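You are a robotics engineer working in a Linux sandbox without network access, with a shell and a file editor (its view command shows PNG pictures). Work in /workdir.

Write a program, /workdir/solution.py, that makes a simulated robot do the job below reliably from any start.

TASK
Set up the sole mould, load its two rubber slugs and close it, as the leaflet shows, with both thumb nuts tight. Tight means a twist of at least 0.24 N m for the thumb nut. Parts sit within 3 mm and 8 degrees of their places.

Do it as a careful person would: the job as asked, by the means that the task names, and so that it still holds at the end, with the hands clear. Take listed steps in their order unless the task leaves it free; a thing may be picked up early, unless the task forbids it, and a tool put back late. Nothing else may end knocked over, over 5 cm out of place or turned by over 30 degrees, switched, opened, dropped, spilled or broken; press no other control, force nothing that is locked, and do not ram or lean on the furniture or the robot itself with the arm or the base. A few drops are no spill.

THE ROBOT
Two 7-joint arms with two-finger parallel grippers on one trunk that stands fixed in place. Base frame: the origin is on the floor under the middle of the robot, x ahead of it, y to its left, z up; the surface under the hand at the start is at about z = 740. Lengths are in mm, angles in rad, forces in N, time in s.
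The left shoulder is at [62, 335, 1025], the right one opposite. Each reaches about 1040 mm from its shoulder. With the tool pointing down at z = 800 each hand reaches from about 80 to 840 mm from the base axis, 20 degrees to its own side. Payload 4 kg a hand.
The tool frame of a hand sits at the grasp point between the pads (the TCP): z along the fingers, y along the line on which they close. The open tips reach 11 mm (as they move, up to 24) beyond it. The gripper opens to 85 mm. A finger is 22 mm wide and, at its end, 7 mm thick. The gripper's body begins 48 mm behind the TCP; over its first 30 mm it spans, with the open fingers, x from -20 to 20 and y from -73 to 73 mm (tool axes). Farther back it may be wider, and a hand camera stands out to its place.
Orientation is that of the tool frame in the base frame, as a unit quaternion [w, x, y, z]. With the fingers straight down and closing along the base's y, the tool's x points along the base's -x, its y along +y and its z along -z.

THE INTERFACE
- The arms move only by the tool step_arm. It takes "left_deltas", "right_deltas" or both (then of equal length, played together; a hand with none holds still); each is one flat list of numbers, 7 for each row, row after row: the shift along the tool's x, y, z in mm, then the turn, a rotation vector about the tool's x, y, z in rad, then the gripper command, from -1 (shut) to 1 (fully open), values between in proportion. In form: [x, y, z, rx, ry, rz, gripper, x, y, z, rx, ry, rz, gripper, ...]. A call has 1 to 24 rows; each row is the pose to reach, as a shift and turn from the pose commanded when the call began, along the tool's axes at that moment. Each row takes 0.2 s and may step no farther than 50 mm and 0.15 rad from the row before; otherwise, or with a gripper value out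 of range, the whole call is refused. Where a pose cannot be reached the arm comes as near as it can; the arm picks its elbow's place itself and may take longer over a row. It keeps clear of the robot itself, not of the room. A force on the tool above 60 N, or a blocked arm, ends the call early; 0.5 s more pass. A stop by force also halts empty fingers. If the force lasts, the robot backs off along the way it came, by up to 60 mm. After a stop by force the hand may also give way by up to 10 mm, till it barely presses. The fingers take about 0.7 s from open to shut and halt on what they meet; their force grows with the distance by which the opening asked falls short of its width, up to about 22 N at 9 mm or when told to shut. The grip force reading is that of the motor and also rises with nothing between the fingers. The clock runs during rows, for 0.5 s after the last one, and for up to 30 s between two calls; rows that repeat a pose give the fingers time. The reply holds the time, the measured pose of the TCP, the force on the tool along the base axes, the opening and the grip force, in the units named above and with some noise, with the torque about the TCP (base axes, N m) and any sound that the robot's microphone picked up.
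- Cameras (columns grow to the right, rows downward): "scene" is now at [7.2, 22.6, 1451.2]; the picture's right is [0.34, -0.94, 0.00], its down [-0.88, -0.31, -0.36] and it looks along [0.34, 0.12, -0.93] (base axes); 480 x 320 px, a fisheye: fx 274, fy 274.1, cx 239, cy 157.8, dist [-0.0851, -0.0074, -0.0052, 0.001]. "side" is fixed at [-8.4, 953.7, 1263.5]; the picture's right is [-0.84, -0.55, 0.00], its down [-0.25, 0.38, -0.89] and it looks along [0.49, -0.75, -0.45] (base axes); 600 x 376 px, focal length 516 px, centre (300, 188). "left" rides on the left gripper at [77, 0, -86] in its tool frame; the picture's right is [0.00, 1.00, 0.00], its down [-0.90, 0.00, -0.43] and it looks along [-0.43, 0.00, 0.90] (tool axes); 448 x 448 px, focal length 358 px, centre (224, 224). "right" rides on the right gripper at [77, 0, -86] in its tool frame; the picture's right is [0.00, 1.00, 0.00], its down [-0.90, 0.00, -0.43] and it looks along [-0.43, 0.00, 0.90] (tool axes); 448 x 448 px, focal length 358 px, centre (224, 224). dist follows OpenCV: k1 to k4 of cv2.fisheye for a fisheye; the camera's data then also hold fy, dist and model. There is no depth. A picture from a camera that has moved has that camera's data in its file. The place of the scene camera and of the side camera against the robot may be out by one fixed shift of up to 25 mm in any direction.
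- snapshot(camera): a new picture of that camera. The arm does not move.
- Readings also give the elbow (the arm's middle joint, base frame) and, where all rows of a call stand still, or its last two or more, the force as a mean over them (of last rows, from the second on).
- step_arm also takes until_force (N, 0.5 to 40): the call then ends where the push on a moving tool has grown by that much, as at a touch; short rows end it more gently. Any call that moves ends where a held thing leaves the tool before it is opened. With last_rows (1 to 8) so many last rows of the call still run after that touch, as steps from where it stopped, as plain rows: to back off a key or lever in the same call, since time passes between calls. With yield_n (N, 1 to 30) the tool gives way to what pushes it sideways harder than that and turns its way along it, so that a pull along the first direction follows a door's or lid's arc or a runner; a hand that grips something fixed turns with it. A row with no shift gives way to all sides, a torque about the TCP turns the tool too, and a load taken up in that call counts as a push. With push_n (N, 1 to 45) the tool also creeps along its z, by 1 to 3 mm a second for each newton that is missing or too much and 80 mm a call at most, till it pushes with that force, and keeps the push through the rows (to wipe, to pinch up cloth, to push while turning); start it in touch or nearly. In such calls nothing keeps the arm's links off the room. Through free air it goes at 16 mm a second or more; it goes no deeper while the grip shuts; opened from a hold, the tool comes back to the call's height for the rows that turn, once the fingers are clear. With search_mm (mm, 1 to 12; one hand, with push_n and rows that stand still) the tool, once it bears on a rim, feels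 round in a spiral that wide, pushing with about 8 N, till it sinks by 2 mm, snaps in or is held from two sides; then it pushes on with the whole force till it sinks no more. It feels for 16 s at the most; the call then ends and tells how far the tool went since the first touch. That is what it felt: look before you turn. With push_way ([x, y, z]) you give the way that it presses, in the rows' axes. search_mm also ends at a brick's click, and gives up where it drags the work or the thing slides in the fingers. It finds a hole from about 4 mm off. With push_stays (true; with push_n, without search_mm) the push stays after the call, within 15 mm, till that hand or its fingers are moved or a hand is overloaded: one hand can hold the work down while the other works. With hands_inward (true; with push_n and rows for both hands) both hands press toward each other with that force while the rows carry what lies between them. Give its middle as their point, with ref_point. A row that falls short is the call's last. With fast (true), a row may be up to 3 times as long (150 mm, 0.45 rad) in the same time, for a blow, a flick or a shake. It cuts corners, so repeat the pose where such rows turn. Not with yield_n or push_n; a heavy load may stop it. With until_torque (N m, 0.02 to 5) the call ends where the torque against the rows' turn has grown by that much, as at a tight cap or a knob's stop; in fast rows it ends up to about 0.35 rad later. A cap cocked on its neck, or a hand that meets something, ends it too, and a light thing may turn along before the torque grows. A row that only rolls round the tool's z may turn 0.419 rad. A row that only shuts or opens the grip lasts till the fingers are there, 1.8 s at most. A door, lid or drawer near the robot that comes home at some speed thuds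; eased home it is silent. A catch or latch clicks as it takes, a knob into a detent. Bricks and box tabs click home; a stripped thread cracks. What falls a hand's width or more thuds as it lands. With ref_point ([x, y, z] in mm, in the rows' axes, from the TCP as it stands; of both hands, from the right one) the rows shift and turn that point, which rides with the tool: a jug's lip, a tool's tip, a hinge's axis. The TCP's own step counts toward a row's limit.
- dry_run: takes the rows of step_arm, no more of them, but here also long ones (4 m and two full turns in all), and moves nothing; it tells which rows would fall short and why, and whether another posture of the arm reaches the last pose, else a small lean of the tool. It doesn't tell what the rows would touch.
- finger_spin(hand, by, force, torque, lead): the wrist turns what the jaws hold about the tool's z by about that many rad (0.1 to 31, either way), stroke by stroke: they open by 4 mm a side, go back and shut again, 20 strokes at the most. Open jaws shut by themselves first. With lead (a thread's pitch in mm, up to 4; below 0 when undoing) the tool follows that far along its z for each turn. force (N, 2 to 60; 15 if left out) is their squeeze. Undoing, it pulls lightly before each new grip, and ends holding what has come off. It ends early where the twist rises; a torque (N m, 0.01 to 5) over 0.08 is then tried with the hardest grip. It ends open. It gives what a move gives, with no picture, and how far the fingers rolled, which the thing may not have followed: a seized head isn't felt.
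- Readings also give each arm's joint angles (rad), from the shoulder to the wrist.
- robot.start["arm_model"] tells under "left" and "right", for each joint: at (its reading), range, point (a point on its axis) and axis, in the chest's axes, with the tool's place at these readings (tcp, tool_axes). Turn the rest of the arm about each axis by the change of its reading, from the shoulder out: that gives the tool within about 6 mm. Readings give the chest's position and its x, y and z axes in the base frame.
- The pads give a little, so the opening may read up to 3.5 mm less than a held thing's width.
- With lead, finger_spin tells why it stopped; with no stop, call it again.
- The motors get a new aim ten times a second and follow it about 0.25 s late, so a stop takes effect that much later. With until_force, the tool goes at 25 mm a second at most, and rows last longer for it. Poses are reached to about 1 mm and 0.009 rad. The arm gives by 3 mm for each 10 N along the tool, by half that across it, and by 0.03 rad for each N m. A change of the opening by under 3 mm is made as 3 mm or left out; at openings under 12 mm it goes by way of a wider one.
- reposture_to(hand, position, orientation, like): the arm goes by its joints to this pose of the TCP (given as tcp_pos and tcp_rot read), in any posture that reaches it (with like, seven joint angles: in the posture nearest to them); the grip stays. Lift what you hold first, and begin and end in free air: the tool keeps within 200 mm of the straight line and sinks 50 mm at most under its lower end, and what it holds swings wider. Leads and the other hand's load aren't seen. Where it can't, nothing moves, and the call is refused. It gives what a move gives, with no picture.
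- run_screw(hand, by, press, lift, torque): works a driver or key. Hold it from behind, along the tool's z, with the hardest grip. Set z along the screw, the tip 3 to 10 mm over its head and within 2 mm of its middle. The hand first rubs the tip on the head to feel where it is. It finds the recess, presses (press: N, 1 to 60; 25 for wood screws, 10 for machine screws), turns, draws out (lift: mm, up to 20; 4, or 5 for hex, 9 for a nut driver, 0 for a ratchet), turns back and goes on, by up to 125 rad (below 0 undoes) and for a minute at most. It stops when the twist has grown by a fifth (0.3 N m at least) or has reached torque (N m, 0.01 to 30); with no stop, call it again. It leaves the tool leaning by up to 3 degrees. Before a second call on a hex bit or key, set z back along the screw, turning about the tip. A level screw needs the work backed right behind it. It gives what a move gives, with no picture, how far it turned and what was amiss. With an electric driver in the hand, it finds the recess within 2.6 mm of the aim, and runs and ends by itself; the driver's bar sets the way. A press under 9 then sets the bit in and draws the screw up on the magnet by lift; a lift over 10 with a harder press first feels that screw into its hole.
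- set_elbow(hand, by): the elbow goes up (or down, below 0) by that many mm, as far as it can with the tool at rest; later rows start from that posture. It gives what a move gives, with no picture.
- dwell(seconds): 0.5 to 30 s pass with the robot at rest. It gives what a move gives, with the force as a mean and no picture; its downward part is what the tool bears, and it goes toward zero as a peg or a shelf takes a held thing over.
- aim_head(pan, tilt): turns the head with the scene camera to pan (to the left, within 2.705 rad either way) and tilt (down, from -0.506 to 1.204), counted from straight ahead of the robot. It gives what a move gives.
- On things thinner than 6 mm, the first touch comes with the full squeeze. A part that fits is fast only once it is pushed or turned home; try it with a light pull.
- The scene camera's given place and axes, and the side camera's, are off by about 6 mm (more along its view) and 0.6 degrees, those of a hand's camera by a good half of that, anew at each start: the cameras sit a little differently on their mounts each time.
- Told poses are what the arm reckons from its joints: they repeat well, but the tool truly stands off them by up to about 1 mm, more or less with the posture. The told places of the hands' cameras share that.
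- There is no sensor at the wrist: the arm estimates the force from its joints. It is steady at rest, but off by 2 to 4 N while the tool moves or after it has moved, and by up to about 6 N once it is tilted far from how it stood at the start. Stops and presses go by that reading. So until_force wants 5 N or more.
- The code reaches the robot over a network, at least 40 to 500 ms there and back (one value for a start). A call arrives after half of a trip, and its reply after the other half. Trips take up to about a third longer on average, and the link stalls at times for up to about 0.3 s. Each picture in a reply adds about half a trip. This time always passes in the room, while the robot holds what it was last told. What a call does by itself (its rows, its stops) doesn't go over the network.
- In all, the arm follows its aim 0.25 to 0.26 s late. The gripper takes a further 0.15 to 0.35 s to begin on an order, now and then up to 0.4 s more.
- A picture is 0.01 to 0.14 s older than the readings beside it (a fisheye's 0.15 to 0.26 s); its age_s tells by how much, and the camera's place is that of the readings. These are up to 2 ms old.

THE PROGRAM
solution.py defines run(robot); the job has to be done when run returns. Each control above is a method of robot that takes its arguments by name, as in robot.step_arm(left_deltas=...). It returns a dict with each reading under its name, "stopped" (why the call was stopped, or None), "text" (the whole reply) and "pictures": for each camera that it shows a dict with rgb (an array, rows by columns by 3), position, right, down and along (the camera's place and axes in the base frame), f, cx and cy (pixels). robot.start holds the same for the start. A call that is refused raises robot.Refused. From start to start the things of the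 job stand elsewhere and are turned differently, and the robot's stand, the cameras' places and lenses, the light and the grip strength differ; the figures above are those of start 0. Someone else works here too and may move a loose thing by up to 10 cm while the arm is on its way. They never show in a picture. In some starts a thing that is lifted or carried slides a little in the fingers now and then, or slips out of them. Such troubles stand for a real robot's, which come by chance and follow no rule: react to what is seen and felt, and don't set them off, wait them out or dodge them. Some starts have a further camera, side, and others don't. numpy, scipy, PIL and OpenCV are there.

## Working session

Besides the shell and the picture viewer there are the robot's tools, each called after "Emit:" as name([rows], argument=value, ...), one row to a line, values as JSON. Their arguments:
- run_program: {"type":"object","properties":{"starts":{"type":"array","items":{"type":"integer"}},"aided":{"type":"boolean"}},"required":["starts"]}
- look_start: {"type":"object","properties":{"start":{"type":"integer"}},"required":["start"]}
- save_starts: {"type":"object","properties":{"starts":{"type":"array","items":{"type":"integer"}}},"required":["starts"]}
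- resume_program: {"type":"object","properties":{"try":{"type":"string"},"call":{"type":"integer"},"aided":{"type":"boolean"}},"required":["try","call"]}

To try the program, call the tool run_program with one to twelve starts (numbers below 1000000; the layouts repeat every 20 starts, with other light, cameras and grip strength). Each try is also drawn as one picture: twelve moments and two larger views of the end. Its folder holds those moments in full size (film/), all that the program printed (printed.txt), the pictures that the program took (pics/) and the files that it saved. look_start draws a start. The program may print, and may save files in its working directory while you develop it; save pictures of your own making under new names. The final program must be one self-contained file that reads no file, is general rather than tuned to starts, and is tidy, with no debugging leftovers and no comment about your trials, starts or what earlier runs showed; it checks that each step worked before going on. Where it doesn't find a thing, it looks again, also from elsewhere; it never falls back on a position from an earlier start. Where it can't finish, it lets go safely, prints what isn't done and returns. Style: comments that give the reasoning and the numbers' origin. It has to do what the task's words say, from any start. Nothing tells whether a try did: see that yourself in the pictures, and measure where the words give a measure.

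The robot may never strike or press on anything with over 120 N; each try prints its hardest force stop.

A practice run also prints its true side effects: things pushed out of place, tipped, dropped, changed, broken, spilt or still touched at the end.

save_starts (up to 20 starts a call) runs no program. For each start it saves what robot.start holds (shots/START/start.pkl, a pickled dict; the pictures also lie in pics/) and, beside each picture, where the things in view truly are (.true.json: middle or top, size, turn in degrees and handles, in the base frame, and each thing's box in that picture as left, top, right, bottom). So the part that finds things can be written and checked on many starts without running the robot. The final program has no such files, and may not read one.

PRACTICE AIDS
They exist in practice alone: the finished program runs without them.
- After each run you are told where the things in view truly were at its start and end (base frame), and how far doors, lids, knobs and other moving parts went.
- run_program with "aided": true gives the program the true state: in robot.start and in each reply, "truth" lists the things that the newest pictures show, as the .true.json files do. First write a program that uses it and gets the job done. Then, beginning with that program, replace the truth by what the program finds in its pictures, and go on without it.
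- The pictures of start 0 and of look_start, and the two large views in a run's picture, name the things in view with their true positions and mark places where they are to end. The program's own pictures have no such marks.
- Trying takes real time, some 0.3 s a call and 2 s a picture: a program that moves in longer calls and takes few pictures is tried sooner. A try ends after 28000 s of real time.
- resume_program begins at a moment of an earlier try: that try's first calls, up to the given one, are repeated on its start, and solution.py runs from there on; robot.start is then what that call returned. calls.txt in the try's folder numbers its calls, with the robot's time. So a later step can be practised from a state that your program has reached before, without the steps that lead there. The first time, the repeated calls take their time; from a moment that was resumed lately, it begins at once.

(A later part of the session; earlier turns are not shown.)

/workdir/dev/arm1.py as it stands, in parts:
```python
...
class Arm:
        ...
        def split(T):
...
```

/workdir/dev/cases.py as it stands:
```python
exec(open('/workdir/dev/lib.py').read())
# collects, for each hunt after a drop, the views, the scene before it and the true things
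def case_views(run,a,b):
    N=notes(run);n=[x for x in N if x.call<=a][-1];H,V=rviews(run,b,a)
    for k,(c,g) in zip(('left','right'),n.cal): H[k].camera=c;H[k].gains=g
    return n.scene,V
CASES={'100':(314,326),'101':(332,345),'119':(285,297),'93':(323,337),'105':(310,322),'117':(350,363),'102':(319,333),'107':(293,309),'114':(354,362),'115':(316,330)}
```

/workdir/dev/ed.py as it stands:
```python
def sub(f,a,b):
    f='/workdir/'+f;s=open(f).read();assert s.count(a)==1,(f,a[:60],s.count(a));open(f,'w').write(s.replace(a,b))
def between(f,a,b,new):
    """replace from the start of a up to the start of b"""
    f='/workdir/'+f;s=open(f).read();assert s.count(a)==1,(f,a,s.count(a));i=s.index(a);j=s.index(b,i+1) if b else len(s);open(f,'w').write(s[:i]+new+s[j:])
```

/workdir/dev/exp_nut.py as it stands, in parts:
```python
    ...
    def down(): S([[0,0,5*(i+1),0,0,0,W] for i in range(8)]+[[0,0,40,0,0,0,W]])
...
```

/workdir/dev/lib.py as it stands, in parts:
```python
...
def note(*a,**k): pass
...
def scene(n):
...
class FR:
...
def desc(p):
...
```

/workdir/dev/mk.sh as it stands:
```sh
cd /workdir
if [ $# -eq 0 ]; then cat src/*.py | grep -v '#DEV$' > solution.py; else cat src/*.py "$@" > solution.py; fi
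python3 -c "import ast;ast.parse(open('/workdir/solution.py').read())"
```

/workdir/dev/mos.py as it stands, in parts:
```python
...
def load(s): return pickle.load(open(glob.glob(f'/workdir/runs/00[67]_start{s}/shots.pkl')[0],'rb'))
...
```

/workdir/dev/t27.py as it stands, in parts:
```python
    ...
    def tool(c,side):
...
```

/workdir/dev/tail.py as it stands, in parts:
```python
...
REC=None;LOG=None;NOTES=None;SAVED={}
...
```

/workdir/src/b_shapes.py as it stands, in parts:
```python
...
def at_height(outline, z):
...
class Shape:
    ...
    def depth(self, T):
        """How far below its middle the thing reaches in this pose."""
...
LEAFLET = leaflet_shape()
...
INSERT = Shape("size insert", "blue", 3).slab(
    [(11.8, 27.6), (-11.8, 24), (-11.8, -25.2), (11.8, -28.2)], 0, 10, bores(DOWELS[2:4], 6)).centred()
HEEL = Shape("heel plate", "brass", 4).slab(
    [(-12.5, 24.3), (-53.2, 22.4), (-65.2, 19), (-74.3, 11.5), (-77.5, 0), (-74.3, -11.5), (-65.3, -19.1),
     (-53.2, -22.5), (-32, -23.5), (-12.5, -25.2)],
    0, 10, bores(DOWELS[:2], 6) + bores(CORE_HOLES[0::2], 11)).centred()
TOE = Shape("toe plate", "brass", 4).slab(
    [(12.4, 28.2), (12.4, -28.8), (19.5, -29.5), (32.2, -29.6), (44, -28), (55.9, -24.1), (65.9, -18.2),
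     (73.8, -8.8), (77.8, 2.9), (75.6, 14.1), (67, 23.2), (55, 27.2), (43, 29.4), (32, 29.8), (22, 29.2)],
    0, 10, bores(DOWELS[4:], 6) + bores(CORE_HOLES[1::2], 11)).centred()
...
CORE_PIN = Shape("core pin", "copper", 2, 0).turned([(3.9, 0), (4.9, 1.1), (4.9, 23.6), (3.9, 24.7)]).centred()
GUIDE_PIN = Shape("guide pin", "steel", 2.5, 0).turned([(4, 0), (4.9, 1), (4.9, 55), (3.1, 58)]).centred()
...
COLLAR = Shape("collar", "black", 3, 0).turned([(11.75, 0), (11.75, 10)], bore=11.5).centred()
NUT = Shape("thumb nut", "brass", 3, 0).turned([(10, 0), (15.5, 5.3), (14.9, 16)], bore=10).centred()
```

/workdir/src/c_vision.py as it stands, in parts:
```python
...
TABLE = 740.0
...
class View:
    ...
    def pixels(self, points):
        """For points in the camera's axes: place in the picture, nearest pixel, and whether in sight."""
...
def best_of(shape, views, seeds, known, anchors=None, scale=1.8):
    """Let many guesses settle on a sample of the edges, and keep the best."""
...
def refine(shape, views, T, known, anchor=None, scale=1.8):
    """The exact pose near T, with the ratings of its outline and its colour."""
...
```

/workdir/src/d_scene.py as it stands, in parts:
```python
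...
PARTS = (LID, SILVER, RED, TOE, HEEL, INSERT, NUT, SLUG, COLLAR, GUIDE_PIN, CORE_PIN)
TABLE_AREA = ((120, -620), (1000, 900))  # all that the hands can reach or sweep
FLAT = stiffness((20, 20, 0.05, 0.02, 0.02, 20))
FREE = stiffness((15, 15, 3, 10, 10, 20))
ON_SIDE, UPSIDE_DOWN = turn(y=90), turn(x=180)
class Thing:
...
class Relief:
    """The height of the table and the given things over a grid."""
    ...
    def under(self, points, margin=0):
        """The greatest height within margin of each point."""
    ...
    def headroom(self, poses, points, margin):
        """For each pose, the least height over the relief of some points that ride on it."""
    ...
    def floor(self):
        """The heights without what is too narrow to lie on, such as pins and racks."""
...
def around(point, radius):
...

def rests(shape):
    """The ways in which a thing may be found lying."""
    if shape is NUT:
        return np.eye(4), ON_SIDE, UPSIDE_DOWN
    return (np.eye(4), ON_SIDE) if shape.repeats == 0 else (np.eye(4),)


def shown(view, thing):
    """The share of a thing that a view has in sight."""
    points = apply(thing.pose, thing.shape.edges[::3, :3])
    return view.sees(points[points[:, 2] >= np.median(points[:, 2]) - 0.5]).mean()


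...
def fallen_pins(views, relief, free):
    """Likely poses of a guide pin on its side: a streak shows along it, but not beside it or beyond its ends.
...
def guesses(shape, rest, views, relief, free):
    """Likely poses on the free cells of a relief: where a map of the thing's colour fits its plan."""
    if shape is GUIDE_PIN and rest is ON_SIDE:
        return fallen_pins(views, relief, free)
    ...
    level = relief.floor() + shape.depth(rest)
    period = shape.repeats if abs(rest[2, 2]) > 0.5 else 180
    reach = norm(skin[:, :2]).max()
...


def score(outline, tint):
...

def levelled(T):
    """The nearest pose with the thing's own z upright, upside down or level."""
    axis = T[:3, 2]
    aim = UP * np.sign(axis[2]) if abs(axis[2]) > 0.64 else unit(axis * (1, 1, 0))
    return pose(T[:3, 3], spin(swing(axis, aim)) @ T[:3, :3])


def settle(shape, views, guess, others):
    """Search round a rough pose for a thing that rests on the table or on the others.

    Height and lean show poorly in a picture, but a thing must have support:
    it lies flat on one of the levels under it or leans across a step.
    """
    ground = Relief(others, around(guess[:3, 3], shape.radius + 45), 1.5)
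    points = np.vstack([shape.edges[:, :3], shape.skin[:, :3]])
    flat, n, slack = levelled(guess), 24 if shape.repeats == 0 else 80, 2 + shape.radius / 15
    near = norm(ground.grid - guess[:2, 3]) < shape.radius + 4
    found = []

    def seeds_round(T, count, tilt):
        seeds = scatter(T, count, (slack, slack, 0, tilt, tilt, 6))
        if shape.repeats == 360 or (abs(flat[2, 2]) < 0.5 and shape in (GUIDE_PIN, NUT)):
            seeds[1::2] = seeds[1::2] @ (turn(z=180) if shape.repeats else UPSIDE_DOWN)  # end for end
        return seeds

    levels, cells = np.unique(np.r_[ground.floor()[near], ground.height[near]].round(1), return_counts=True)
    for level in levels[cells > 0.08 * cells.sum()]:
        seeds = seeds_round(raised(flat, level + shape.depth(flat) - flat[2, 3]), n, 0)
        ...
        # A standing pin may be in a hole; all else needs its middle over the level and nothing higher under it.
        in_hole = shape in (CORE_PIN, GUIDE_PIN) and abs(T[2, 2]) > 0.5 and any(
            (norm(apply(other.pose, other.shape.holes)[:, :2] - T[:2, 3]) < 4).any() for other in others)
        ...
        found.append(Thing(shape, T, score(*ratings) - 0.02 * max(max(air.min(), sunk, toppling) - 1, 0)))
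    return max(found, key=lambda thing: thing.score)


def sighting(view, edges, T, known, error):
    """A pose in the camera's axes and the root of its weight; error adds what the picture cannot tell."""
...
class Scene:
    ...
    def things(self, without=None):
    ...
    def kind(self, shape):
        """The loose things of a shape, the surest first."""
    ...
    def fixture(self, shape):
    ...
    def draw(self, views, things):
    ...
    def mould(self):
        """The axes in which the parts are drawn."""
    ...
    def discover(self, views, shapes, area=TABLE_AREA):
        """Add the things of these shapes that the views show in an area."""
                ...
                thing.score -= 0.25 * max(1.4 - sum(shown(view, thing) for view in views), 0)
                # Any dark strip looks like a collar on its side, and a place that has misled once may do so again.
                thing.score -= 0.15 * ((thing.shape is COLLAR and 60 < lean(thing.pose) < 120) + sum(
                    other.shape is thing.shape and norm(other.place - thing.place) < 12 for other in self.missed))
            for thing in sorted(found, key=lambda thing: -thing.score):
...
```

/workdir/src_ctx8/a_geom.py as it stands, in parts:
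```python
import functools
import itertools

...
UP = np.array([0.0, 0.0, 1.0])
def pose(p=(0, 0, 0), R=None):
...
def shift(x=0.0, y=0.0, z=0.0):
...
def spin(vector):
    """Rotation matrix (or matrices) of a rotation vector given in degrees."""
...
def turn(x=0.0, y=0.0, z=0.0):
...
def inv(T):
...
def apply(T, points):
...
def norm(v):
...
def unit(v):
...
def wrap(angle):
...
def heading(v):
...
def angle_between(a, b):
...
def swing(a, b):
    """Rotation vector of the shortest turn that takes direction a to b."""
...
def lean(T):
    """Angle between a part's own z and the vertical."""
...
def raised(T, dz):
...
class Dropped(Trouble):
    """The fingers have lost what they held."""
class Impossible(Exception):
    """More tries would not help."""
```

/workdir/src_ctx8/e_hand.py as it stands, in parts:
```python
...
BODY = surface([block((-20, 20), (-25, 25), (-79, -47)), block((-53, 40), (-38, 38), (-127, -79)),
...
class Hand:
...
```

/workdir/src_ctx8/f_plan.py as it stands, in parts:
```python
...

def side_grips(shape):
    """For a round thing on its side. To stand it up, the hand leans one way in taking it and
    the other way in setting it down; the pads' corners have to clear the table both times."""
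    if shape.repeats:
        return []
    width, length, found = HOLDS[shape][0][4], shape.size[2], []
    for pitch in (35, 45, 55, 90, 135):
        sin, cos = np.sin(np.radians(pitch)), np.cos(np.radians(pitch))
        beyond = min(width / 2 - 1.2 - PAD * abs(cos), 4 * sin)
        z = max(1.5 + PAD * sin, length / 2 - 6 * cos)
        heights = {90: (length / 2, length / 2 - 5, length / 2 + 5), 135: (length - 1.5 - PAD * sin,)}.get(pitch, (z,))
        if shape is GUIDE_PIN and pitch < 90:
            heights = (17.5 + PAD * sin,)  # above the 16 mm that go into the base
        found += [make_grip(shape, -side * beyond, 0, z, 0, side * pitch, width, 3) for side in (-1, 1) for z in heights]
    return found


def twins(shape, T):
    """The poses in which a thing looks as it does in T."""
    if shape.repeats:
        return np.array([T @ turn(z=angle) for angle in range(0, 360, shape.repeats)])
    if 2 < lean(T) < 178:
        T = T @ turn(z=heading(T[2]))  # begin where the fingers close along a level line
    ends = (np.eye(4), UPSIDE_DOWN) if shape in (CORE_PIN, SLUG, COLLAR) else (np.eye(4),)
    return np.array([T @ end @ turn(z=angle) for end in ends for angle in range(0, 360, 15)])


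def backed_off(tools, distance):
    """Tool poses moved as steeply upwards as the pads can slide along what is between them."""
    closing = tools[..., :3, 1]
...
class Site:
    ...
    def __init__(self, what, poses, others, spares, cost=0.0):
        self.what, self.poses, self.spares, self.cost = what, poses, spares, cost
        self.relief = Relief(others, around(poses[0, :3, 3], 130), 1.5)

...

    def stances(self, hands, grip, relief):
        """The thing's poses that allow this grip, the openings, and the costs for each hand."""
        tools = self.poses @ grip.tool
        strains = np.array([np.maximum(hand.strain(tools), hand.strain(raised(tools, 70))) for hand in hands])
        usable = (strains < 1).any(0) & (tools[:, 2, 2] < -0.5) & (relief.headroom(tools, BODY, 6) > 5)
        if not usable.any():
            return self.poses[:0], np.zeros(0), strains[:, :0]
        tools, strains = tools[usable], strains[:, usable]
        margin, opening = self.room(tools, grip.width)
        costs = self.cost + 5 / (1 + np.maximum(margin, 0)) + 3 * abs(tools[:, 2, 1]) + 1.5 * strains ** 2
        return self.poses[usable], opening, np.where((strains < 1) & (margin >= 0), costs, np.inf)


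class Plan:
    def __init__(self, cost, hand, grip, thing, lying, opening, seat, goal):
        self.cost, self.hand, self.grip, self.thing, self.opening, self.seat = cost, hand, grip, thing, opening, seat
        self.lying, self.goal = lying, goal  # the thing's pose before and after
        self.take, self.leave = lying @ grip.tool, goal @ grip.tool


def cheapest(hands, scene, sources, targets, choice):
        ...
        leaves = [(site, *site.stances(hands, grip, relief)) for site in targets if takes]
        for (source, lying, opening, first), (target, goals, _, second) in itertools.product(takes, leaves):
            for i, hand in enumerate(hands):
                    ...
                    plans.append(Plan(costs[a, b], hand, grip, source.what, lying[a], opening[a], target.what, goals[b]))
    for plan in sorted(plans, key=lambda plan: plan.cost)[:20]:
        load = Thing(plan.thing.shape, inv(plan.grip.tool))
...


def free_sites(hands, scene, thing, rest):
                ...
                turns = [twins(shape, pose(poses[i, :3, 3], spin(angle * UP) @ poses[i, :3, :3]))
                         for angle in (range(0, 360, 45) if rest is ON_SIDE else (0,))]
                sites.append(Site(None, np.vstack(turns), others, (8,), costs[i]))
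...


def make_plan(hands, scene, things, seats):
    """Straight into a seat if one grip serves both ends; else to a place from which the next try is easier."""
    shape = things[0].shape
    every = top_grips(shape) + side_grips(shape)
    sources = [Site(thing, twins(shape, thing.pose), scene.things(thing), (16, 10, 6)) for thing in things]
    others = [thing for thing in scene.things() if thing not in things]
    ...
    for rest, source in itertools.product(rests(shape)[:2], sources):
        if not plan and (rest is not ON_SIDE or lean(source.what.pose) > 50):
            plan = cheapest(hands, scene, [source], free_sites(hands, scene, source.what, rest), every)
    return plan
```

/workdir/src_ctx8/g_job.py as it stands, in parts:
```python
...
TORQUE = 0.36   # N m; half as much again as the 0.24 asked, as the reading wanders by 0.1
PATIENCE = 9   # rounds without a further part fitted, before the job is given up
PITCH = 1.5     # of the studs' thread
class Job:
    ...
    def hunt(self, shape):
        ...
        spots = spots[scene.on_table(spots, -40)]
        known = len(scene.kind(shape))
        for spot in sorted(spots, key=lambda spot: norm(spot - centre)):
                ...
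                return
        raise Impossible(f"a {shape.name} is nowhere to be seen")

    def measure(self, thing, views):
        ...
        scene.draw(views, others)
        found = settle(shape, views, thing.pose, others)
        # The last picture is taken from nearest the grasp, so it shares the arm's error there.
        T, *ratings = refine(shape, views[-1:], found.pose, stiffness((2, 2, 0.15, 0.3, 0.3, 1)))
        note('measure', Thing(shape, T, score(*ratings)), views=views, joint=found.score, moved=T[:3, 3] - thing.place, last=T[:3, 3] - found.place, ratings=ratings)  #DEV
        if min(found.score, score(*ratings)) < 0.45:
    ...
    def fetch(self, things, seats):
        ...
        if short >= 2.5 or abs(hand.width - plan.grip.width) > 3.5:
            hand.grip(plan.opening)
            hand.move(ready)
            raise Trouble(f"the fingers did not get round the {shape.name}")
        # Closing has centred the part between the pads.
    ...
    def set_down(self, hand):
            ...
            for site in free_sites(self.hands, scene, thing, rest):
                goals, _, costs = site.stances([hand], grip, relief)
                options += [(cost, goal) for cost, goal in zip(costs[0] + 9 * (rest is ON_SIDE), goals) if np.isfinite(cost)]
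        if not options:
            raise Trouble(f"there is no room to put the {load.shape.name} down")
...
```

```bash
cd /workdir && python3 - <<'E'
exec(open('dev/ed.py').read())
sub('src/d_scene.py','''TABLE_AREA = (''','''PLATES = {INSERT: (0, 0), HEEL: (-42, 0), TOE: (38, 0)}  # with their centres of weight, as drawn
TABLE_AREA = (''')
between('src/d_scene.py','def rests(','def shown(','''def rests(shape):
    """The ways in which a thing may be found: right way up, on its side or straight edge, upside down."""
    every = np.eye(4), inv(ON_SIDE) if shape is TOE else ON_SIDE, UPSIDE_DOWN
    return every[:3 if shape in (NUT, *PLATES) else 1 if shape.repeats else 2]


def on_side(T):
    return abs(T[2, 2]) < 0.64


''')
sub('src/d_scene.py','if shape is GUIDE_PIN and rest is ON_SIDE:','if shape is GUIDE_PIN and on_side(rest):')
sub('src/d_scene.py','period = shape.repeats if abs(rest[2, 2]) > 0.5 else 180','period = 180 if on_side(rest) else shape.repeats')
between('src/d_scene.py','def levelled(','def settle(','''def levelled(T):
    """The nearest pose with the thing's own z, or else its x, straight up or down."""
    axis = T[:3, 2]
    T = pose(T[:3, 3], spin(swing(axis, unit(axis * ((1, 1, 0) if on_side(T) else UP)))) @ T[:3, :3])
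    return T @ turn(z=wrap(2 * heading(T[2])) / 2) if on_side(T) else T


def wrong_face(thing, views):
    """Whether a plate lies the other way up than its pose says, which its outline hardly tells.

    Tread and size mark give the middle of the upper face a contrast of 0.3
    or more; the plain underside has under 0.15.
    """
    patch = np.array(list(itertools.product(np.arange(-7.5, 8, 0.75), repeat=2))) + PLATES[thing.shape]
    for view in views[::-1]:
        facing = unit(apply(inv(thing.pose), view.pose[:3, 3]))[2]
        points = apply(thing.pose, at_height(patch, 10 * (facing > 0)) - thing.shape.origin)
        _, whole, seen = view.pixels(apply(inv(view.pose), points))
        if seen.mean() > 0.8 and abs(facing) > 0.4:
            image = cv2.GaussianBlur(view.image.mean(2), (0, 0), 0.7)
            dark, bright = np.percentile(image[whole[seen, 1], whole[seen, 0]], (7, 93))
            note('face', thing, views=[view], contrast=1 - dark / bright, facing=facing)  #DEV
            return (dark < 0.78 * bright) != (facing > 0)
    return False


''')
sub('src/d_scene.py','(abs(flat[2, 2]) < 0.5 and shape in (GUIDE_PIN, NUT))','(on_side(flat) and shape in (GUIDE_PIN, NUT))')
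sub('src/d_scene.py','and abs(T[2, 2]) > 0.5 and any(','and not on_side(T) and any(')
sub('src/d_scene.py','''                # Any dark strip looks like a collar on its side, and a place that has misled once may do so again.
                thing.score -= 0.15 * ((thing.shape is COLLAR and 60 < lean(thing.pose) < 120) + sum(
''','''                # Any strip of their colour looks like these on edge, and a place that has misled once may do so again.
                thing.score -= 0.15 * ((thing.shape in (COLLAR, *PLATES) and on_side(thing.pose)) + sum(
''')
sub('src/g_job.py','''        found = settle(shape, views, thing.pose, others)
''','''        found = settle(shape, views, thing.pose, others)
        if shape in PLATES and wrong_face(found, views):
            found = settle(shape, views, found.pose @ UPSIDE_DOWN, others)
''')
between('src/g_job.py','''        known = len(scene.kind(shape))''','''        raise Impossible(f"a {shape''','''        known = scene.kind(shape)
        for spot in sorted(spots, key=lambda spot: norm(spot - centre)):
            if Relief([scene.fixture(LEAFLET)]).under(spot) > TABLE + 60:
                continue
            with contextlib.suppress(Trouble):
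                views = self.look_twice(np.r_[spot, TABLE + 15], 215 + shape.radius)
                scene.discover(views, [shape], around(spot, 140 + shape.radius))
            fresh = [thing for thing in scene.kind(shape) if thing not in known]
            scene.loose = [thing for thing in scene.loose if thing not in fresh]
            for thing in fresh[:2]:
                with contextlib.suppress(Trouble):
                    views = self.look_twice(thing.place, 150 + shape.radius)
                    scene.loose.append(thing)
                    return self.measure(thing, views)
''')
sub('src/a_geom.py','import functools\n','import contextlib\nimport functools\n')
sub('src/g_job.py','''            hand.grip(plan.opening)
            hand.move(ready)
            raise''','''            if hand.width < plan.grip.width / 2:
                self.miss(thing)
            hand.grip(plan.opening)
            hand.move(ready)
            raise''')
sub('src/g_job.py','9 * (rest is ON_SIDE)','9 * on_side(rest)')
sub('src/g_job.py','PATIENCE = 9   #','PATIENCE = 16   #')
between('src/f_plan.py','def side_grips(','def twins(','''def side_grips(shape):
    """For a round thing on its side. To stand it up, the hand leans one way in taking it and
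    the other way in setting it down; the pads' corners have to clear the table both times."""
    width, length, found = HOLDS[shape][0][4], shape.size[2], []
    sunk = 16 * (shape is GUIDE_PIN)  # what goes into the base
    for pitch in (35, 45, 55, 90, 135):
        sin, cos = np.sin(np.radians(pitch)), abs(np.cos(np.radians(pitch)))
        beyond = min(width / 2 - 1.2 - PAD * cos, 4 * sin)
        z = max(sunk + 1.5 + PAD * sin, length / 2 - 6 * cos)
        heights = {90: length / 2 + np.array([0, -5, 5]), 135: [length - z]}.get(pitch, [z])
        found += [make_grip(shape, -side * beyond, 0, z, 0, side * pitch, width, 3) for side in (-1, 1) for z in heights]
    # Where it has rolled against something, only its ends are free.
    ends = make_grip(shape, -min(width / 2 - 1.2, 6), 0, length / 2, 0, 90, length, 0).tool
    return found + [Grip(ends @ turn(z=way) @ shift(x=aside), length, 4) for way in (-90, 90) for aside in (0, -8, 8)]


def edge_grips(shape):
    """In the same way a plate is turned over, by two quarter turns with a rest on its edge between them."""
    _, y, _, _, width, _ = next(hold for hold in HOLDS[shape] if hold[3] == 0)
    found = []
    for pitch, side, face, back in itertools.product((35, 45, 55), (-1, 1), (-1, 1), (0, 180)):
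        sin, cos = np.sin(np.radians(pitch)), np.cos(np.radians(pitch))
        x = PLATES[shape][0] - side * min(PAD * cos, shape.size[0] / 2 - 1.7 - PAD * cos)
        grip = make_grip(shape, x, y, 5 + face * (PAD * sin - 3.7), 0, side * (90 + face * (pitch - 90)), width, 4)
        found.append(Grip(grip.tool @ turn(z=back), width, grip.cost))
    return found


''')
sub('src/f_plan.py','if rest is ON_SIDE else (0,))]','if on_side(rest) else (0,))]')
sub('src/f_plan.py','''    every = top_grips(shape) + side_grips(shape)
''','''    every = top_grips(shape) + (edge_grips(shape) if shape in PLATES else [] if shape.repeats else side_grips(shape))
''')
sub('src/f_plan.py','''        if not plan and (rest is not ON_SIDE or lean(source.what.pose) > 50):
''','''        if not plan and (lean(source.what.pose) > 50 if on_side(rest) else shape is not GUIDE_PIN):
''')
E
cat > dev/t46.py <<'E'
exec(open('/workdir/dev/lib.py').read())
sc=scene(int(sys.argv[1]));r=FR();H=[Hand(r,s) for s in('left','right')]
for shape,st in zip((INSERT,HEEL,TOE),STEPS):
    t=sc.kind(shape)[0];T=t.pose@UPSIDE_DOWN;t.pose=T;o=shape.name
    for i in range(5):
        t0=time.time();p=make_plan(H,sc,[t],st)
        if not p: o+=' NONE';break
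        o+=f' | {desc(p)} t{lean(p.goal):.0f} {time.time()-t0:.1f}s';t.pose=p.goal
        if p.seat: break
    print(o)
for k,(a,b) in {'100':(314,326),'101':(332,345),'119':(285,297),'93':(323,337),'105':(310,322),'117':(350,363),'102':(319,333),'107':(293,309),'114':(354,362),'115':(316,330)}.items():
    if len(sys.argv)<3: break
    exec(open('/workdir/dev/cases.py').read().split('\n',1)[1])
    sc,V=case_views(f'020_start{k}',a,b);V=V[:2]
    tr=[t for v in V for t in v.truth or [] if t['name']=='guide pin' and t.get('tilt',0)>20][0];c=np.array(tr['centre'],float)
    sc.draw(V,sc.things());rl=Relief(sc.things(),around(c,100))
    g=min(fallen_pins(V,rl,rl.height>0),key=lambda g:norm(g[:3,3]-c));t=settle(GUIDE_PIN,V,g,sc.things());sc.loose.append(t);o=k
    seats=[s for s in STEPS[5] if not any(norm(f.place-(sc.mould()@s.pose)[:3,3])<5 for f in sc.fitted.values())]
    for i in range(5):
        t0=time.time();p=make_plan(H,sc,[t],seats)
        if not p: o+=' NONE';break
        o+=f' | {desc(p)} w{p.grip.width:.0f} t{lean(p.goal):.0f} {time.time()-t0:.1f}s';t.pose=p.goal
        if p.seat: break
    print(o)
E
python3 dev/t46.py 20 1; python3 dev/t46.py 21;python3 dev/t46.py 26
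```

```text
size insert | l*8p145 t90 0.8s | l*10p55 t0 0.5s | l3 t0 0.1s
heel plate | r*8p145 t90 0.8s | r*9p35 t0 0.6s | l3 t0 0.1s
toe plate | r*9p135o6 t90 0.9s | r*10p45 t0 0.5s | l3 t0 0.1s
100 | r7p55o10 w10 t0 0.2s
101 | r6p45 w10 t0 0.2s
119 | r*6p90 w58 t90 0.7s | r6p55 w10 t0 0.3s
93 NONE
105 | l6p55 w10 t0 0.3s
117 | l7p55o10 w10 t0 0.2s
102 | r6p45 w10 t0 0.3s
107 | r7p55o6 w10 t0 0.4s
114 | r*6p90 w10 t90 0.7s | r6p55 w10 t0 0.4s
115 NONE
size insert | l*8p135 t90 0.9s | l*9p45 t0 0.6s | l3 t0 0.1s
heel plate | l*10p145 t90 0.8s | r*6p125 t90 1.1s | r*6p125 t90 0.9s | l*6p125 t90 0.9s | l*6p125 t90 0.9s
toe plate | r*9p135 t90 0.9s | r*6p125 t90 0.9s | r*6p125 t90 1.0s | r*6p125 t90 0.9s | r*6p55 t90 1.0s
size insert | r*8p135 t90 1.2s | r*9p45 t0 0.5s | l3 t0 0.1s
heel plate NONE
toe plate | r*8p135 t90 0.9s | r*9p35 t0 0.5s | l3 t0 0.1s
```

```bash
cd /workdir && python3 - <<'E'
exec(open('dev/ed.py').read())
between('src/f_plan.py','''    sunk = 16 * (shape is GUIDE_PIN)''','''    # Where it has rolled''','''    sunk = 16 * (shape is GUIDE_PIN)  # what goes into the base
    for pitch, side in itertools.product((35, 45, 55, 90, 125, 135), (-1, 1)):
        sin, cos = np.sin(np.radians(pitch)), abs(np.cos(np.radians(pitch)))
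        beyond = min(width / 2 - 1.2 - PAD * cos, 4 * sin)
        z = length / 2 + np.sign(90 - pitch) * max(sunk + 1.5 + PAD * sin - length / 2, -6 * cos)
        for slide in (0, -10, 10, -18, 18) if sunk else (0, -5, 5) if pitch == 90 else (0,):
            found.append(make_grip(shape, -side * beyond, 0, z + slide, 0, side * pitch, width, 3 + abs(slide) / 10))
''')
E
cat > dev/t47.py <<'E'
exec(open('/workdir/dev/cases.py').read())
r=FR();H=[Hand(r,s) for s in('left','right')]
for k in sys.argv[1:]:
    a,b=CASES[k]
    sc,V=case_views(f'020_start{k}',a,b);V=V[:2]
    tr=[t for v in V for t in v.truth or [] if t['name']=='guide pin' and t.get('tilt',0)>20][0];c=np.array(tr['centre'],float)
    sc.draw(V,sc.things());rl=Relief(sc.things(),around(c,100))
    g=min(fallen_pins(V,rl,rl.height>0),key=lambda g:norm(g[:3,3]-c));t=settle(GUIDE_PIN,V,g,sc.things())
    print(k,apply(inv(sc.mould())@t.pose,[(0,0,-29),(0,0,29)]).round(1).tolist())
    s=Site(t,twins(t.shape,t.pose),sc.things(),(16,10,6));R=Relief(sc.things())
    for i,g in enumerate(side_grips(t.shape)):
        tools=s.poses@g.tool;ok=tools[:,2,2]<-.5
        st=np.array([np.maximum(h.strain(tools),h.strain(raised(tools,70))) for h in H]).min(0)<1
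        body=R.headroom(tools,BODY,6)>5;m,o=s.room(tools,g.width)
        if (ok&(m>=0)).any(): print(i,g.width,'p%.0f'%angle_between(-g.tool[:3,2],UP),'z%.0f'%g.tool[2,3],ok.sum(),(ok&(m>=0)).sum(),(ok&(m>=0)&st).sum(),(ok&(m>=0)&st&body).sum(),m[ok].max())
E
python3 dev/t47.py 93 115
```

```text
93 [[80.1, -1.7, 4.9], [131.4, 25.3, 4.9]]
4 9.9 p35 z33 3 2 1 1 7.5
9 9.9 p35 z33 3 2 2 0 7.5
14 9.9 p45 z31 5 3 1 1 7.5
19 9.9 p45 z31 5 3 3 0 7.5
24 9.9 p55 z29 7 3 2 2 7.5
29 9.9 p55 z29 7 3 3 2 7.5
34 9.9 p90 z18 7 1 1 1 3.0
39 9.9 p90 z18 7 1 1 1 3.0
115 [[138.8, 69.8, -19.1], [127.4, 12.9, -19.1]]
```

```bash
cd /workdir && python3 - <<'E'
exec(open('dev/ed.py').read())
sub('src/f_plan.py','''    return found + [Grip(ends @ turn(z=way) @ shift(x=aside), length, 4) for way in (-90, 90) for aside in (0, -8, 8)]
''','''    return found + [Grip(ends @ turn(z=way) @ shift(x=aside), length, 4 + aside ** 2 / 30)
                    for way in (-90, 90) for aside in (0, -8, 8, -11, 11)]
''')
E
python3 dev/t47.py 115
cat > dev/t48.py <<'E'
exec(open('/workdir/dev/lib.py').read())
sc=scene(int(sys.argv[1]));r=FR();H=[Hand(r,s) for s in('left','right')]
shape={'h':HEEL,'t':TOE}[sys.argv[2]];st=STEPS[1 if shape is HEEL else 2]
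t=sc.kind(shape)[0];t.pose=t.pose@UPSIDE_DOWN
p=make_plan(H,sc,[t],st)
if p: t.pose=p.goal;print(desc(p),t.pose.round(2))
R=Relief(sc.things())
s=Site(t,twins(shape,t.pose),sc.things(t),(16,10,6))
F=[free_sites(H,sc,t,x) for x in rests(shape)[:2]];print([[(f.poses[0,:2,3].tolist(),round(f.cost,1)) for f in x[:4]] for x in F])
for g in edge_grips(shape):
    tools=s.poses@g.tool
    if tools[0,2,2]>-.5: continue
    st=np.array([np.maximum(h.strain(tools),h.strain(raised(tools,70))) for h in H])[:,0]
    print('p%.0f'%angle_between(-g.tool[:3,2],UP),'cam%.1f'%tools[0,2,0],st.round(1),R.headroom(tools,BODY,6).round(),s.room(tools,g.width)[0],[sum(np.isfinite(f.stances(H,g,R)[2]).sum(1) for f in x) for x in F])
E
python3 dev/t48.py 21 h;python3 dev/t48.py 26 h
```

```text
115 [[138.8, 69.8, -19.1], [127.4, 12.9, -19.1]]
l*10p145 [[ -0.    -0.71   0.71 372.  ]
 [ -0.     0.71   0.71  -8.  ]
 [ -1.    -0.    -0.   781.43]
 [  0.     0.     0.     1.  ]]
[[([372.0, 10.0], np.float64(0.4)), ([354.0, -98.0], np.float64(0.5)), ([426.0, -242.0], np.float64(2.1)), ([444.0, -332.0], np.float64(2.8))], [([354.0, -8.0], np.float64(0.0)), ([354.0, -98.0], np.float64(0.5)), ([372.0, 100.0], np.float64(0.5)), ([444.0, -26.0], np.float64(1.3))]]
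p145 cam-0.8 [0.9 3.2] [6.] [7.5] [array([0, 0]), array([10, 20])]
p145 cam0.8 [1.  3.2] [34.] [7.5] [array([0, 0]), array([7, 5])]
p35 cam0.8 [1.  2.3] [30.] [7.5] [array([8, 9]), array([7, 6])]
p35 cam-0.8 [-0.   2.3] [-3.] [7.5] [array([5, 3]), array([10, 21])]
p135 cam-0.7 [0.3 3.2] [32.] [7.5] [array([0, 0]), array([47, 65])]
p135 cam0.7 [0.9 3.2] [54.] [7.5] [array([0, 0]), array([26, 19])]
p45 cam0.7 [0.9 1.6] [45.] [7.5] [array([3, 7]), array([26, 19])]
p45 cam-0.7 [-0.   1.2] [23.] [7.5] [array([3, 1]), array([47, 65])]
p125 cam-0.6 [0.  3.2] [58.] [7.5] [array([0, 0]), array([79, 93])]
p125 cam0.6 [0.7 3.2] [68.] [7.5] [array([0, 0]), array([49, 35])]
p55 cam0.6 [0.7 1.6] [65.] [7.5] [array([0, 0]), array([48, 35])]
p55 cam-0.6 [-0.   0.3] [49.] [7.5] [array([0, 0]), array([78, 93])]
[[([426.0, 64.0], np.float64(0.9)), ([354.0, -98.0], np.float64(1.0)), ([336.0, 64.0], np.float64(1.0)), ([408.0, -260.0], np.float64(2.5))], [([390.0, 64.0], np.float64(0.6)), ([354.0, -80.0], np.float64(0.9)), ([390.0, -206.0], np.float64(2.1)), ([570.0, -224.0], np.float64(2.3))]]
p145 cam0.6 [1.1 2. ] [-137.] [7.5] [array([0, 0]), array([4, 9])]
p145 cam-0.6 [1.1 2. ] [-178.] [7.5] [array([0, 0]), array([10, 10])]
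p145 cam-0.6 [3.1 0.1] [20.] [7.5] [array([0, 0]), array([0, 0])]
p145 cam0.6 [3.1 0.1] [52.] [7.5] [array([0, 0]), array([0, 0])]
p135 cam0.7 [0.9 2.3] [-183.] [7.5] [array([0, 0]), array([28, 59])]
p135 cam-0.7 [0.9 2.3] [-202.] [7.5] [array([0, 0]), array([21, 18])]
p135 cam-0.7 [3.5 0.1] [-1.] [7.5] [array([0, 0]), array([0, 0])]
p135 cam0.7 [3.5 0.1] [18.] [7.5] [array([0, 0]), array([0, 0])]
p125 cam0.8 [0.9 2.7] [-207.] [7.5] [array([0, 0]), array([58, 81])]
p125 cam-0.8 [0.9 2.7] [-230.] [7.5] [array([0, 0]), array([42, 40])]
p125 cam-0.8 [3.8 0.3] [-13.] [7.5] [array([0, 0]), array([0, 0])]
p125 cam0.8 [3.8 0.4] [-0.] [7.5] [array([0, 0]), array([0, 0])]
```

```bash
cd /workdir && python3 - <<'E'
exec(open('dev/ed.py').read())
between('src/f_plan.py','''    # Where it has rolled''','''def edge_grips(''','''    # Where it has rolled against something or into a channel, only its ends are free.
    ends = make_grip(shape, -min(width / 2 - 1.2, 6), 0, length / 2, 0, 90, length, 0).tool
    for way, skew, aside in itertools.product((-90, 90), (0, -12, 12) if sunk else (0,), (0, -4, 4, -8, 8, -11, 11)):
        if abs(aside) + abs(skew) / 2 < 12:
            found.append(Grip(ends @ turn(z=way + skew) @ shift(x=aside), length, 4 + (aside ** 2 + skew ** 2 / 2) / 30))
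    return found


''')
sub('src/f_plan.py','''        self.what, self.poses, self.spares, self.cost = what, poses, spares, cost
''','''        self.what, self.poses, self.spares, self.costs = what, poses, spares, np.full(len(poses), cost)
''')
between('src/f_plan.py','''    def stances(''','''class Plan:''','''    def stances(self, hands, grip, relief):
        """For this grip in each of the poses: the opening, and the cost for each hand (infinite if it won't do)."""
        openings, costs = np.zeros(len(self.poses)), np.full((len(hands), len(self.poses)), np.inf)
        some = np.flatnonzero(self.poses[:, 2, :3] @ grip.tool[:3, 2] < -0.5)
        if len(some):
            tools = self.poses[some] @ grip.tool
            strains = np.array([np.maximum(hand.strain(tools), hand.strain(raised(tools, 70))) for hand in hands])
            usable = (strains < 1).any(0) & (relief.headroom(tools, BODY, 6) > 5)
            some, tools, strains = some[usable], tools[usable], strains[:, usable]
        if len(some):
            margin, openings[some] = self.room(tools, grip.width)
            cost = self.costs[some] + 5 / (1 + np.maximum(margin, 0)) + 3 * abs(tools[:, 2, 1]) + 1.5 * strains ** 2
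            costs[:, some] = np.where((strains < 1) & (margin >= 0), cost, np.inf)
        return openings, costs


''')
between('src/f_plan.py','''        for (source, lying, opening, first)''','''    for plan in sorted(plans''','''        for (source, openings, first), (target, _, second) in itertools.product(takes, leaves):
            tools, ends = source.poses @ grip.tool, target.poses @ grip.tool
            for hand, taking, leaving in zip(hands, first, second):
                if np.isfinite(taking.min() + leaving.min()):
                    # Small turns and short ways are preferred, so a hand keeps to the plan that it has begun.
                    costs = (grip.cost + taking + norm(tools[:, :3, 3] - hand.pose[:3, 3]) / 1500
                             + np.minimum(angle_between(tools[:, :3, 0], hand.pose[:3, 0]), 30) / 100)[:, None] + leaving
                    costs += angle_between(tools[:, None, :3, 0], ends[:, :3, 0]) / 300
                    a, b = np.unravel_index(costs.argmin(), costs.shape)
                    plans.append(Plan(costs[a, b], hand, grip, source.what, source.poses[a], openings[a],
                                      target.what, target.poses[b]))
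''')
between('src/f_plan.py','def make_plan(',None,'''def shun_dead_ends(hands, scene, sites, targets, choice):
    """Make those poses of the sites dear from which no grip leads on to a target."""
    relief, onward = Relief(scene.things()), [np.zeros(len(site.poses), bool) for site in sites]
    for grip in choice:
        able = np.any([np.isfinite(target.stances(hands, grip, relief)[1]).any(1) for target in targets], axis=0)
        for site, good in zip(sites if able.any() else (), onward):
            good |= np.isfinite(site.stances(hands, grip, relief)[1][able]).any(0)
    for site, good in zip(sites, onward):
        site.costs += 8 * ~good


def make_plan(hands, scene, things, seats):
    """Straight into a seat if one grip serves both ends; else to a place from which the next try is easier."""
    shape = things[0].shape
    every = top_grips(shape) + (edge_grips(shape) if shape in PLATES else [] if shape.repeats else side_grips(shape))
    # A slanting grip is too rough for a seat, but a guide pin is too slim to be stood on the table.
    exact, stages = (every, rests(shape)[1:]) if shape is GUIDE_PIN else (top_grips(shape), rests(shape))
    sources = [Site(thing, twins(shape, thing.pose), scene.things(thing), (16, 10, 6)) for thing in things]
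    others = [thing for thing in scene.things() if thing not in things]
    places = [Site(seat, twins(shape, scene.mould() @ seat.pose), others, (7,)) for seat in seats]
    plan = seats and cheapest(hands, scene, sources, places, exact)
    for source in sources:
        targets, choice = places, exact
        for rest in stages:
            if not plan and (rest is stages[0] or lean(rest) < lean(source.what.pose) + 40):
                sites = free_sites(hands, scene, source.what, rest)
                shun_dead_ends(hands, scene, sites, targets, choice)
                plan, targets, choice = cheapest(hands, scene, [source], sites, every), sites, every
    return plan
''')
sub('src/g_job.py','''                goals, _, costs = site.stances([hand], grip, relief)
                options += [(cost, goal) for cost, goal in zip(costs[0] + 9 * on_side(rest), goals) if np.isfinite(cost)]
''','''                costs = site.stances([hand], grip, relief)[1][0] + 9 * on_side(rest)
                options += [(cost, goal) for cost, goal in zip(costs, site.poses) if np.isfinite(cost)]
''')
E
(python3 dev/t46.py 20 1 > /tmp/a.txt &  python3 dev/t46.py 21;python3 dev/t46.py 26; python3 dev/t46.py 22;python3 dev/t46.py 23; wait; cat /tmp/a.txt)
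```

```text
size insert | l*8p135 t90 2.9s | l*9p45 t0 1.2s | l3 t0 0.1s
heel plate | l*10p145 t90 1.6s | l*10p45 t0 0.6s | l3 t0 0.1s
toe plate | r*8p145 t90 1.8s | r*9p35 t0 0.7s | l3 t0 0.1s
size insert | r*8p135 t90 2.9s | r*9p45 t0 1.1s | l3 t0 0.1s
heel plate | r*8p145 t180 2.5s | r*8p145 t90 1.8s | r*9p35 t0 0.6s | l2 t0 0.1s
toe plate | r*9p135 t90 1.7s | r*9p55 t0 0.6s | l3 t0 0.1s
size insert | r*6p145 t180 3.4s | r*19p135 t90 2.7s | r*7p125o10 t90 2.7s | l*10p55 t0 1.1s | l3 t0 0.1s
heel plate | r*8p145 t90 1.8s | r*11p35 t0 0.7s | l4p14o10 t0 0.1s
toe plate | r*9p135 t90 1.8s | l*10p45 t0 0.7s | l3 t0 0.1s
size insert | r*10p135 t90 2.8s | r*13p45o6 t0 1.3s | r2 t0 0.1s
heel plate | l*10p145 t90 1.7s | l*10p45 t0 0.6s | l3 t0 0.1s
toe plate NONE
size insert | l*9p145 t90 3.0s | l*10p45o6 t0 1.1s | l3 t0 0.1s
heel plate | r*8p145 t90 1.8s | r*9p35 t0 0.7s | l3 t0 0.1s
toe plate | r*9p135o6 t90 1.8s | r*10p45 t0 0.6s | l3 t0 0.1s
100 | r7p55o10 w10 t0 0.5s
101 | r6p45 w10 t0 0.3s
119 | l14p55 w10 t0 0.4s
93 | r*8p125 w10 t90 1.9s | l6p55 w10 t0 0.4s
105 | l6p55 w10 t0 0.4s
117 NONE
102 | r6p45 w10 t0 0.5s
107 | r7p55o6 w10 t0 0.6s
114 | r*5p125 w10 t90 1.7s | r6p55 w10 t0 0.5s
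115 | l*10p90 w58 t90 2.0s | l6p55 w10 t0 0.6s
```

```bash
cd /workdir && python3 - <<'E'
exec(open('dev/ed.py').read())
between('src/f_plan.py','def edge_grips(','def twins(','''def edge_grips(shape):
    """In the same way a plate is turned over, by two quarter turns with a rest on its edge between them."""
    _, y, _, _, width, _ = next(hold for hold in HOLDS[shape] if hold[3] == 0)
    found = []
    for pitch, side, back in itertools.product((35, 45, 55), (-1, 1), (0, 180)):
        sin, cos = np.sin(np.radians(pitch)), np.cos(np.radians(pitch))
        x = PLATES[shape][0] - side * min(PAD * cos, shape.size[0] / 2 - 1.7 - PAD * cos)
        found.append(make_grip(shape, x, y, 1.3 + PAD * sin, back, -side * pitch if back else side * pitch, width, 4))
    from_below = [Grip(np.diag([1, 1, -1, 1]) @ grip.tool @ np.diag([1, -1, 1, 1]), grip.width, grip.cost)
                  for grip in found + top_grips(shape)]
    return found + from_below


''')
between('src/d_scene.py','''    levels, cells = np.unique(''','''    return max(found, key=lambda thing: thing.score)


def sighting''','''    def in_hole(T):
        return shape in (CORE_PIN, GUIDE_PIN) and not on_side(T) and any(
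            (norm(apply(other.pose, other.shape.holes)[:, :2] - T[:2, 3]) < 4).any() for other in others)

    levels, cells = np.unique(np.r_[ground.floor()[near], ground.height[near]].round(1), return_counts=True)
    for level in levels[cells > 0.08 * cells.sum()]:
        seeds = seeds_round(raised(flat, level + shape.depth(flat) - flat[2, 3]), n, 0)
        T, *ratings = refine(shape, views, best_of(shape, views, seeds, FLAT), FLAT)
        # It needs its middle over the level and nothing higher under it.
        sunk = 0 if in_hole(T) else np.percentile(ground.under(apply(T, points)), 85) - level
        fault = max(sunk, level - ground.under(T[:3, 3], int(shape.radius / 4) + 1))
        found.append(Thing(shape, T, score(*ratings) + 0.04 - 0.02 * max(fault, 0)))
    if np.ptp(ground.height[near]) > 2:
        seeds = np.r_[seeds_round(guess, n, 3), seeds_round(flat, 4 * n, 6 if shape.radius > 60 else 22)]
        seeds[1:, 2, 3] -= ground.headroom(seeds[1:], points, 0)
        T, *ratings = refine(shape, views, best_of(shape, views, seeds, FREE), FREE)
        placed = apply(T, points)
        air = placed[:, 2] - ground.under(placed, 2)
        feet = cv2.convexHull(placed[air < max(air.min(), 0) + 3.5, :2].astype(np.float32))
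        toppling = -cv2.pointPolygonTest(feet, tuple(T[:2, 3]), True)
        sunk = 0 if in_hole(T) else -ground.headroom(T[None], 0.85 * points, 0)[0]
        found.append(Thing(shape, T, score(*ratings) - 0.02 * max(air.min() - 1, 2 * sunk - 2, toppling / 2 - 1, 0)))
''')
E
cat > dev/inject.py <<'E'
_play=Hand.play;INJ={'n':0,'seen':None,'rng':None}
def play(h,poses,**kw):
    if h.load and len(poses)>9 and not kw and INJ['seen'] is not h.load:
        if INJ['rng'] is None: INJ['rng']=np.random.default_rng(int(np.asarray(REC.start['pictures']['left']['rgb']).sum()))
        r=INJ['rng'];INJ['seen']=h.load;s=h.load.shape;p,m=ODDS.get(s,(0,0))
        if INJ.get(s,0)<m and r.random()<p:
            INJ[s]=INJ.get(s,0)+1;k=int(r.integers(2,len(poses)-4));o=h.opening;load=h.load
            _play(h,poses[:k]);note('INJECT',what=load.shape.name,at=h.pose[:3,3],k=k,of=len(poses))
            h.load=None;h.opening=h.span+7;_play(h,poses[k:k+3]);h.opening=o;_play(h,[h.aim]);_play(h,[h.aim]);h.load=load
            if h.width<h.span-5: raise Dropped(f"the {load.shape.name} left the fingers")
            return False
    return _play(h,poses,**kw)
Hand.play=play
E
cat > dev/mode_g.py <<'E'
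ODDS={GUIDE_PIN:(.6,3),INSERT:(.5,1),HEEL:(.4,1),TOE:(.4,1)}
STEPS[:]=STEPS[:3]+[STEPS[5]]
_Job.left_to_do=lambda s:s.empty_seats() and 'parts'
E
(python3 dev/t46.py 23; python3 dev/t46.py 22) > /tmp/a.txt & python3 dev/t42.py | grep -E "^[0-9]|TRUE" | paste - - | cut -c1-100; wait; cat /tmp/a.txt
```

```text
100 90	   0.77 d1 t90 [32 60  5]  1.0/0.69/0.65 1.0/0.78/0.79 TRUE
101 90	   0.67 d1 t90 [129 124 -19]  1.0/0.75/0.69 1.0/0.52/0.63 TRUE
119 90	   0.77 d2 t90 [  92 -109  -19]  1.0/0.80/0.67 0.4/0.59/0.92 TRUE
93 90	105 71
   0.66 d2 t70 [141  48  -4]  1.0/0.68/0.78 1.0/0.66/0.50 TRUE	117 90
   0.74 d3 t90 [122 101 -19]  1.0/0.65/0.51 1.0/0.74/0.90 TRUE	102 63
   0.73 d1 t116 [ 43 -92  -8]  1.0/0.79/0.51 1.0/0.68/0.55 TRUE	107 90
   0.75 d1 t90 [ 94 -45   5]  1.0/0.72/0.45 1.0/0.70/0.68 TRUE	114 90
   0.64 d1 t90 [163  -4 -10]  1.0/0.65/0.58 1.0/0.64/0.34 TRUE	115 90
   0.83 d1 t90 [133  41 -19]  0.3/0.58/0.56 1.0/0.82/0.63 TRUE	
size insert | r*10p135 t90 3.1s | r*13p45o6 t0 1.3s | r2 t0 0.1s
heel plate | l*10p145 t90 1.8s | l*10p45 t0 0.6s | l3 t0 0.1s
toe plate | r*6p180 t180 2.7s | r*10p135 t90 1.8s | r*10p45 t0 0.6s | r2 t0 0.1s
size insert | l*3p180 t180 3.7s | r*19p135 t90 2.8s | r*7p125o10 t90 2.8s | l*10p55 t0 1.1s | l3 t0 0.1s
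heel plate | r*8p145 t90 1.8s | r*11p35 t0 0.6s | l4p14o10 t0 0.1s
toe plate | r*9p135 t90 1.8s | l*10p45 t0 0.7s | l3 t0 0.1s
```

```bash
cd /workdir && ls runs | grep -E "^01[67]_" | head -24 | tr '\n' ' ' ; (python3 dev/tdisc.py 017_start83 017_start85 017_start86 017_start88 017_start89 017_start97 016_start62 016_start67 > /tmp/a.txt &  python3 dev/tdisc.py 017_start90 017_start91 017_start92 017_start93 017_start98 017_start84 016_start74 016_start75 > /tmp/b.txt; wait; cat /tmp/a.txt /tmp/b.txt) | cut -c1-250
```

```text
016_start62 016_start63 016_start66 016_start67 016_start69 016_start70 016_start71 016_start73 016_start74 016_start75 016_start76 016_start78 017_start83 017_start84 017_start85 017_start86 017_start88 017_start89 017_start90 017_start91 017_start92 017_start93 017_start97 017_start98 017_start83 
017_start85 
017_start86 
017_start88 
017_start89  | collar 0.94(389,104,t0) 0.75(380,-211,t33) 0.63(753,-439,t90)
017_start97 
016_start62 
016_start67  | collar 0.86(370,94,t0) 0.81(614,-308,t0) 0.53(732,549,t102)
017_start90  | collar 0.84(373,-122,t0) 0.78(354,-217,t23) 0.63(753,-438,t90)
017_start91 
017_start92 
017_start98 
017_start84 
016_start74 
016_start75 
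```

```bash
cd /workdir && sh dev/mk.sh dev/tail.py dev/inject.py dev/mode_g.py && timeout 500 python3 dev/replay.py 020_start100 100 2>&1 | tail -8 | cut -c1-200
```

```text
85 175s plan left size insert c2.5 p0 o16 seat[490.0 220.0]
87 180s face size insert s0.95 tru[0.05 0.21 -0]t0 contrast=0.35 facing=0.89
87 180s measure size insert s0.96 [383.1 -35.8 754.0] t0 tru[0.07 0.19 -0.01]t0 joint=0.95 moved=[0.22 -0.4 -0] last=[0.02 -0.01 -0.01] ratings=[0.96 0.87]
87 180s plan left size insert c2.1 p0 o16 seat[490.0 220.0]
90 186s grasp size insert s1.00 tru[0.07 0.19 -0.01]t0 short=0.3 width=23.9 want=23.8 force=[-1.9 -1.4 2.1]
92 193s INJECT what=size insert at=[490.0 220.4 809.0] k=12 of=20
92 193s END real=32.1 cpu=32.1
diverges at 93/390 step_arm
```

```bash
cd /workdir && sed -i 's/image = cv2.GaussianBlur(view.image.mean(2), (0, 0), 0.7)/image = cv2.GaussianBlur(view.image[..., 1].astype(np.float32), (0, 0), 0.7)/' src/d_scene.py && sh dev/mk.sh dev/tail.py dev/inject.py dev/mode_g.py
```

```text
(no output)
```

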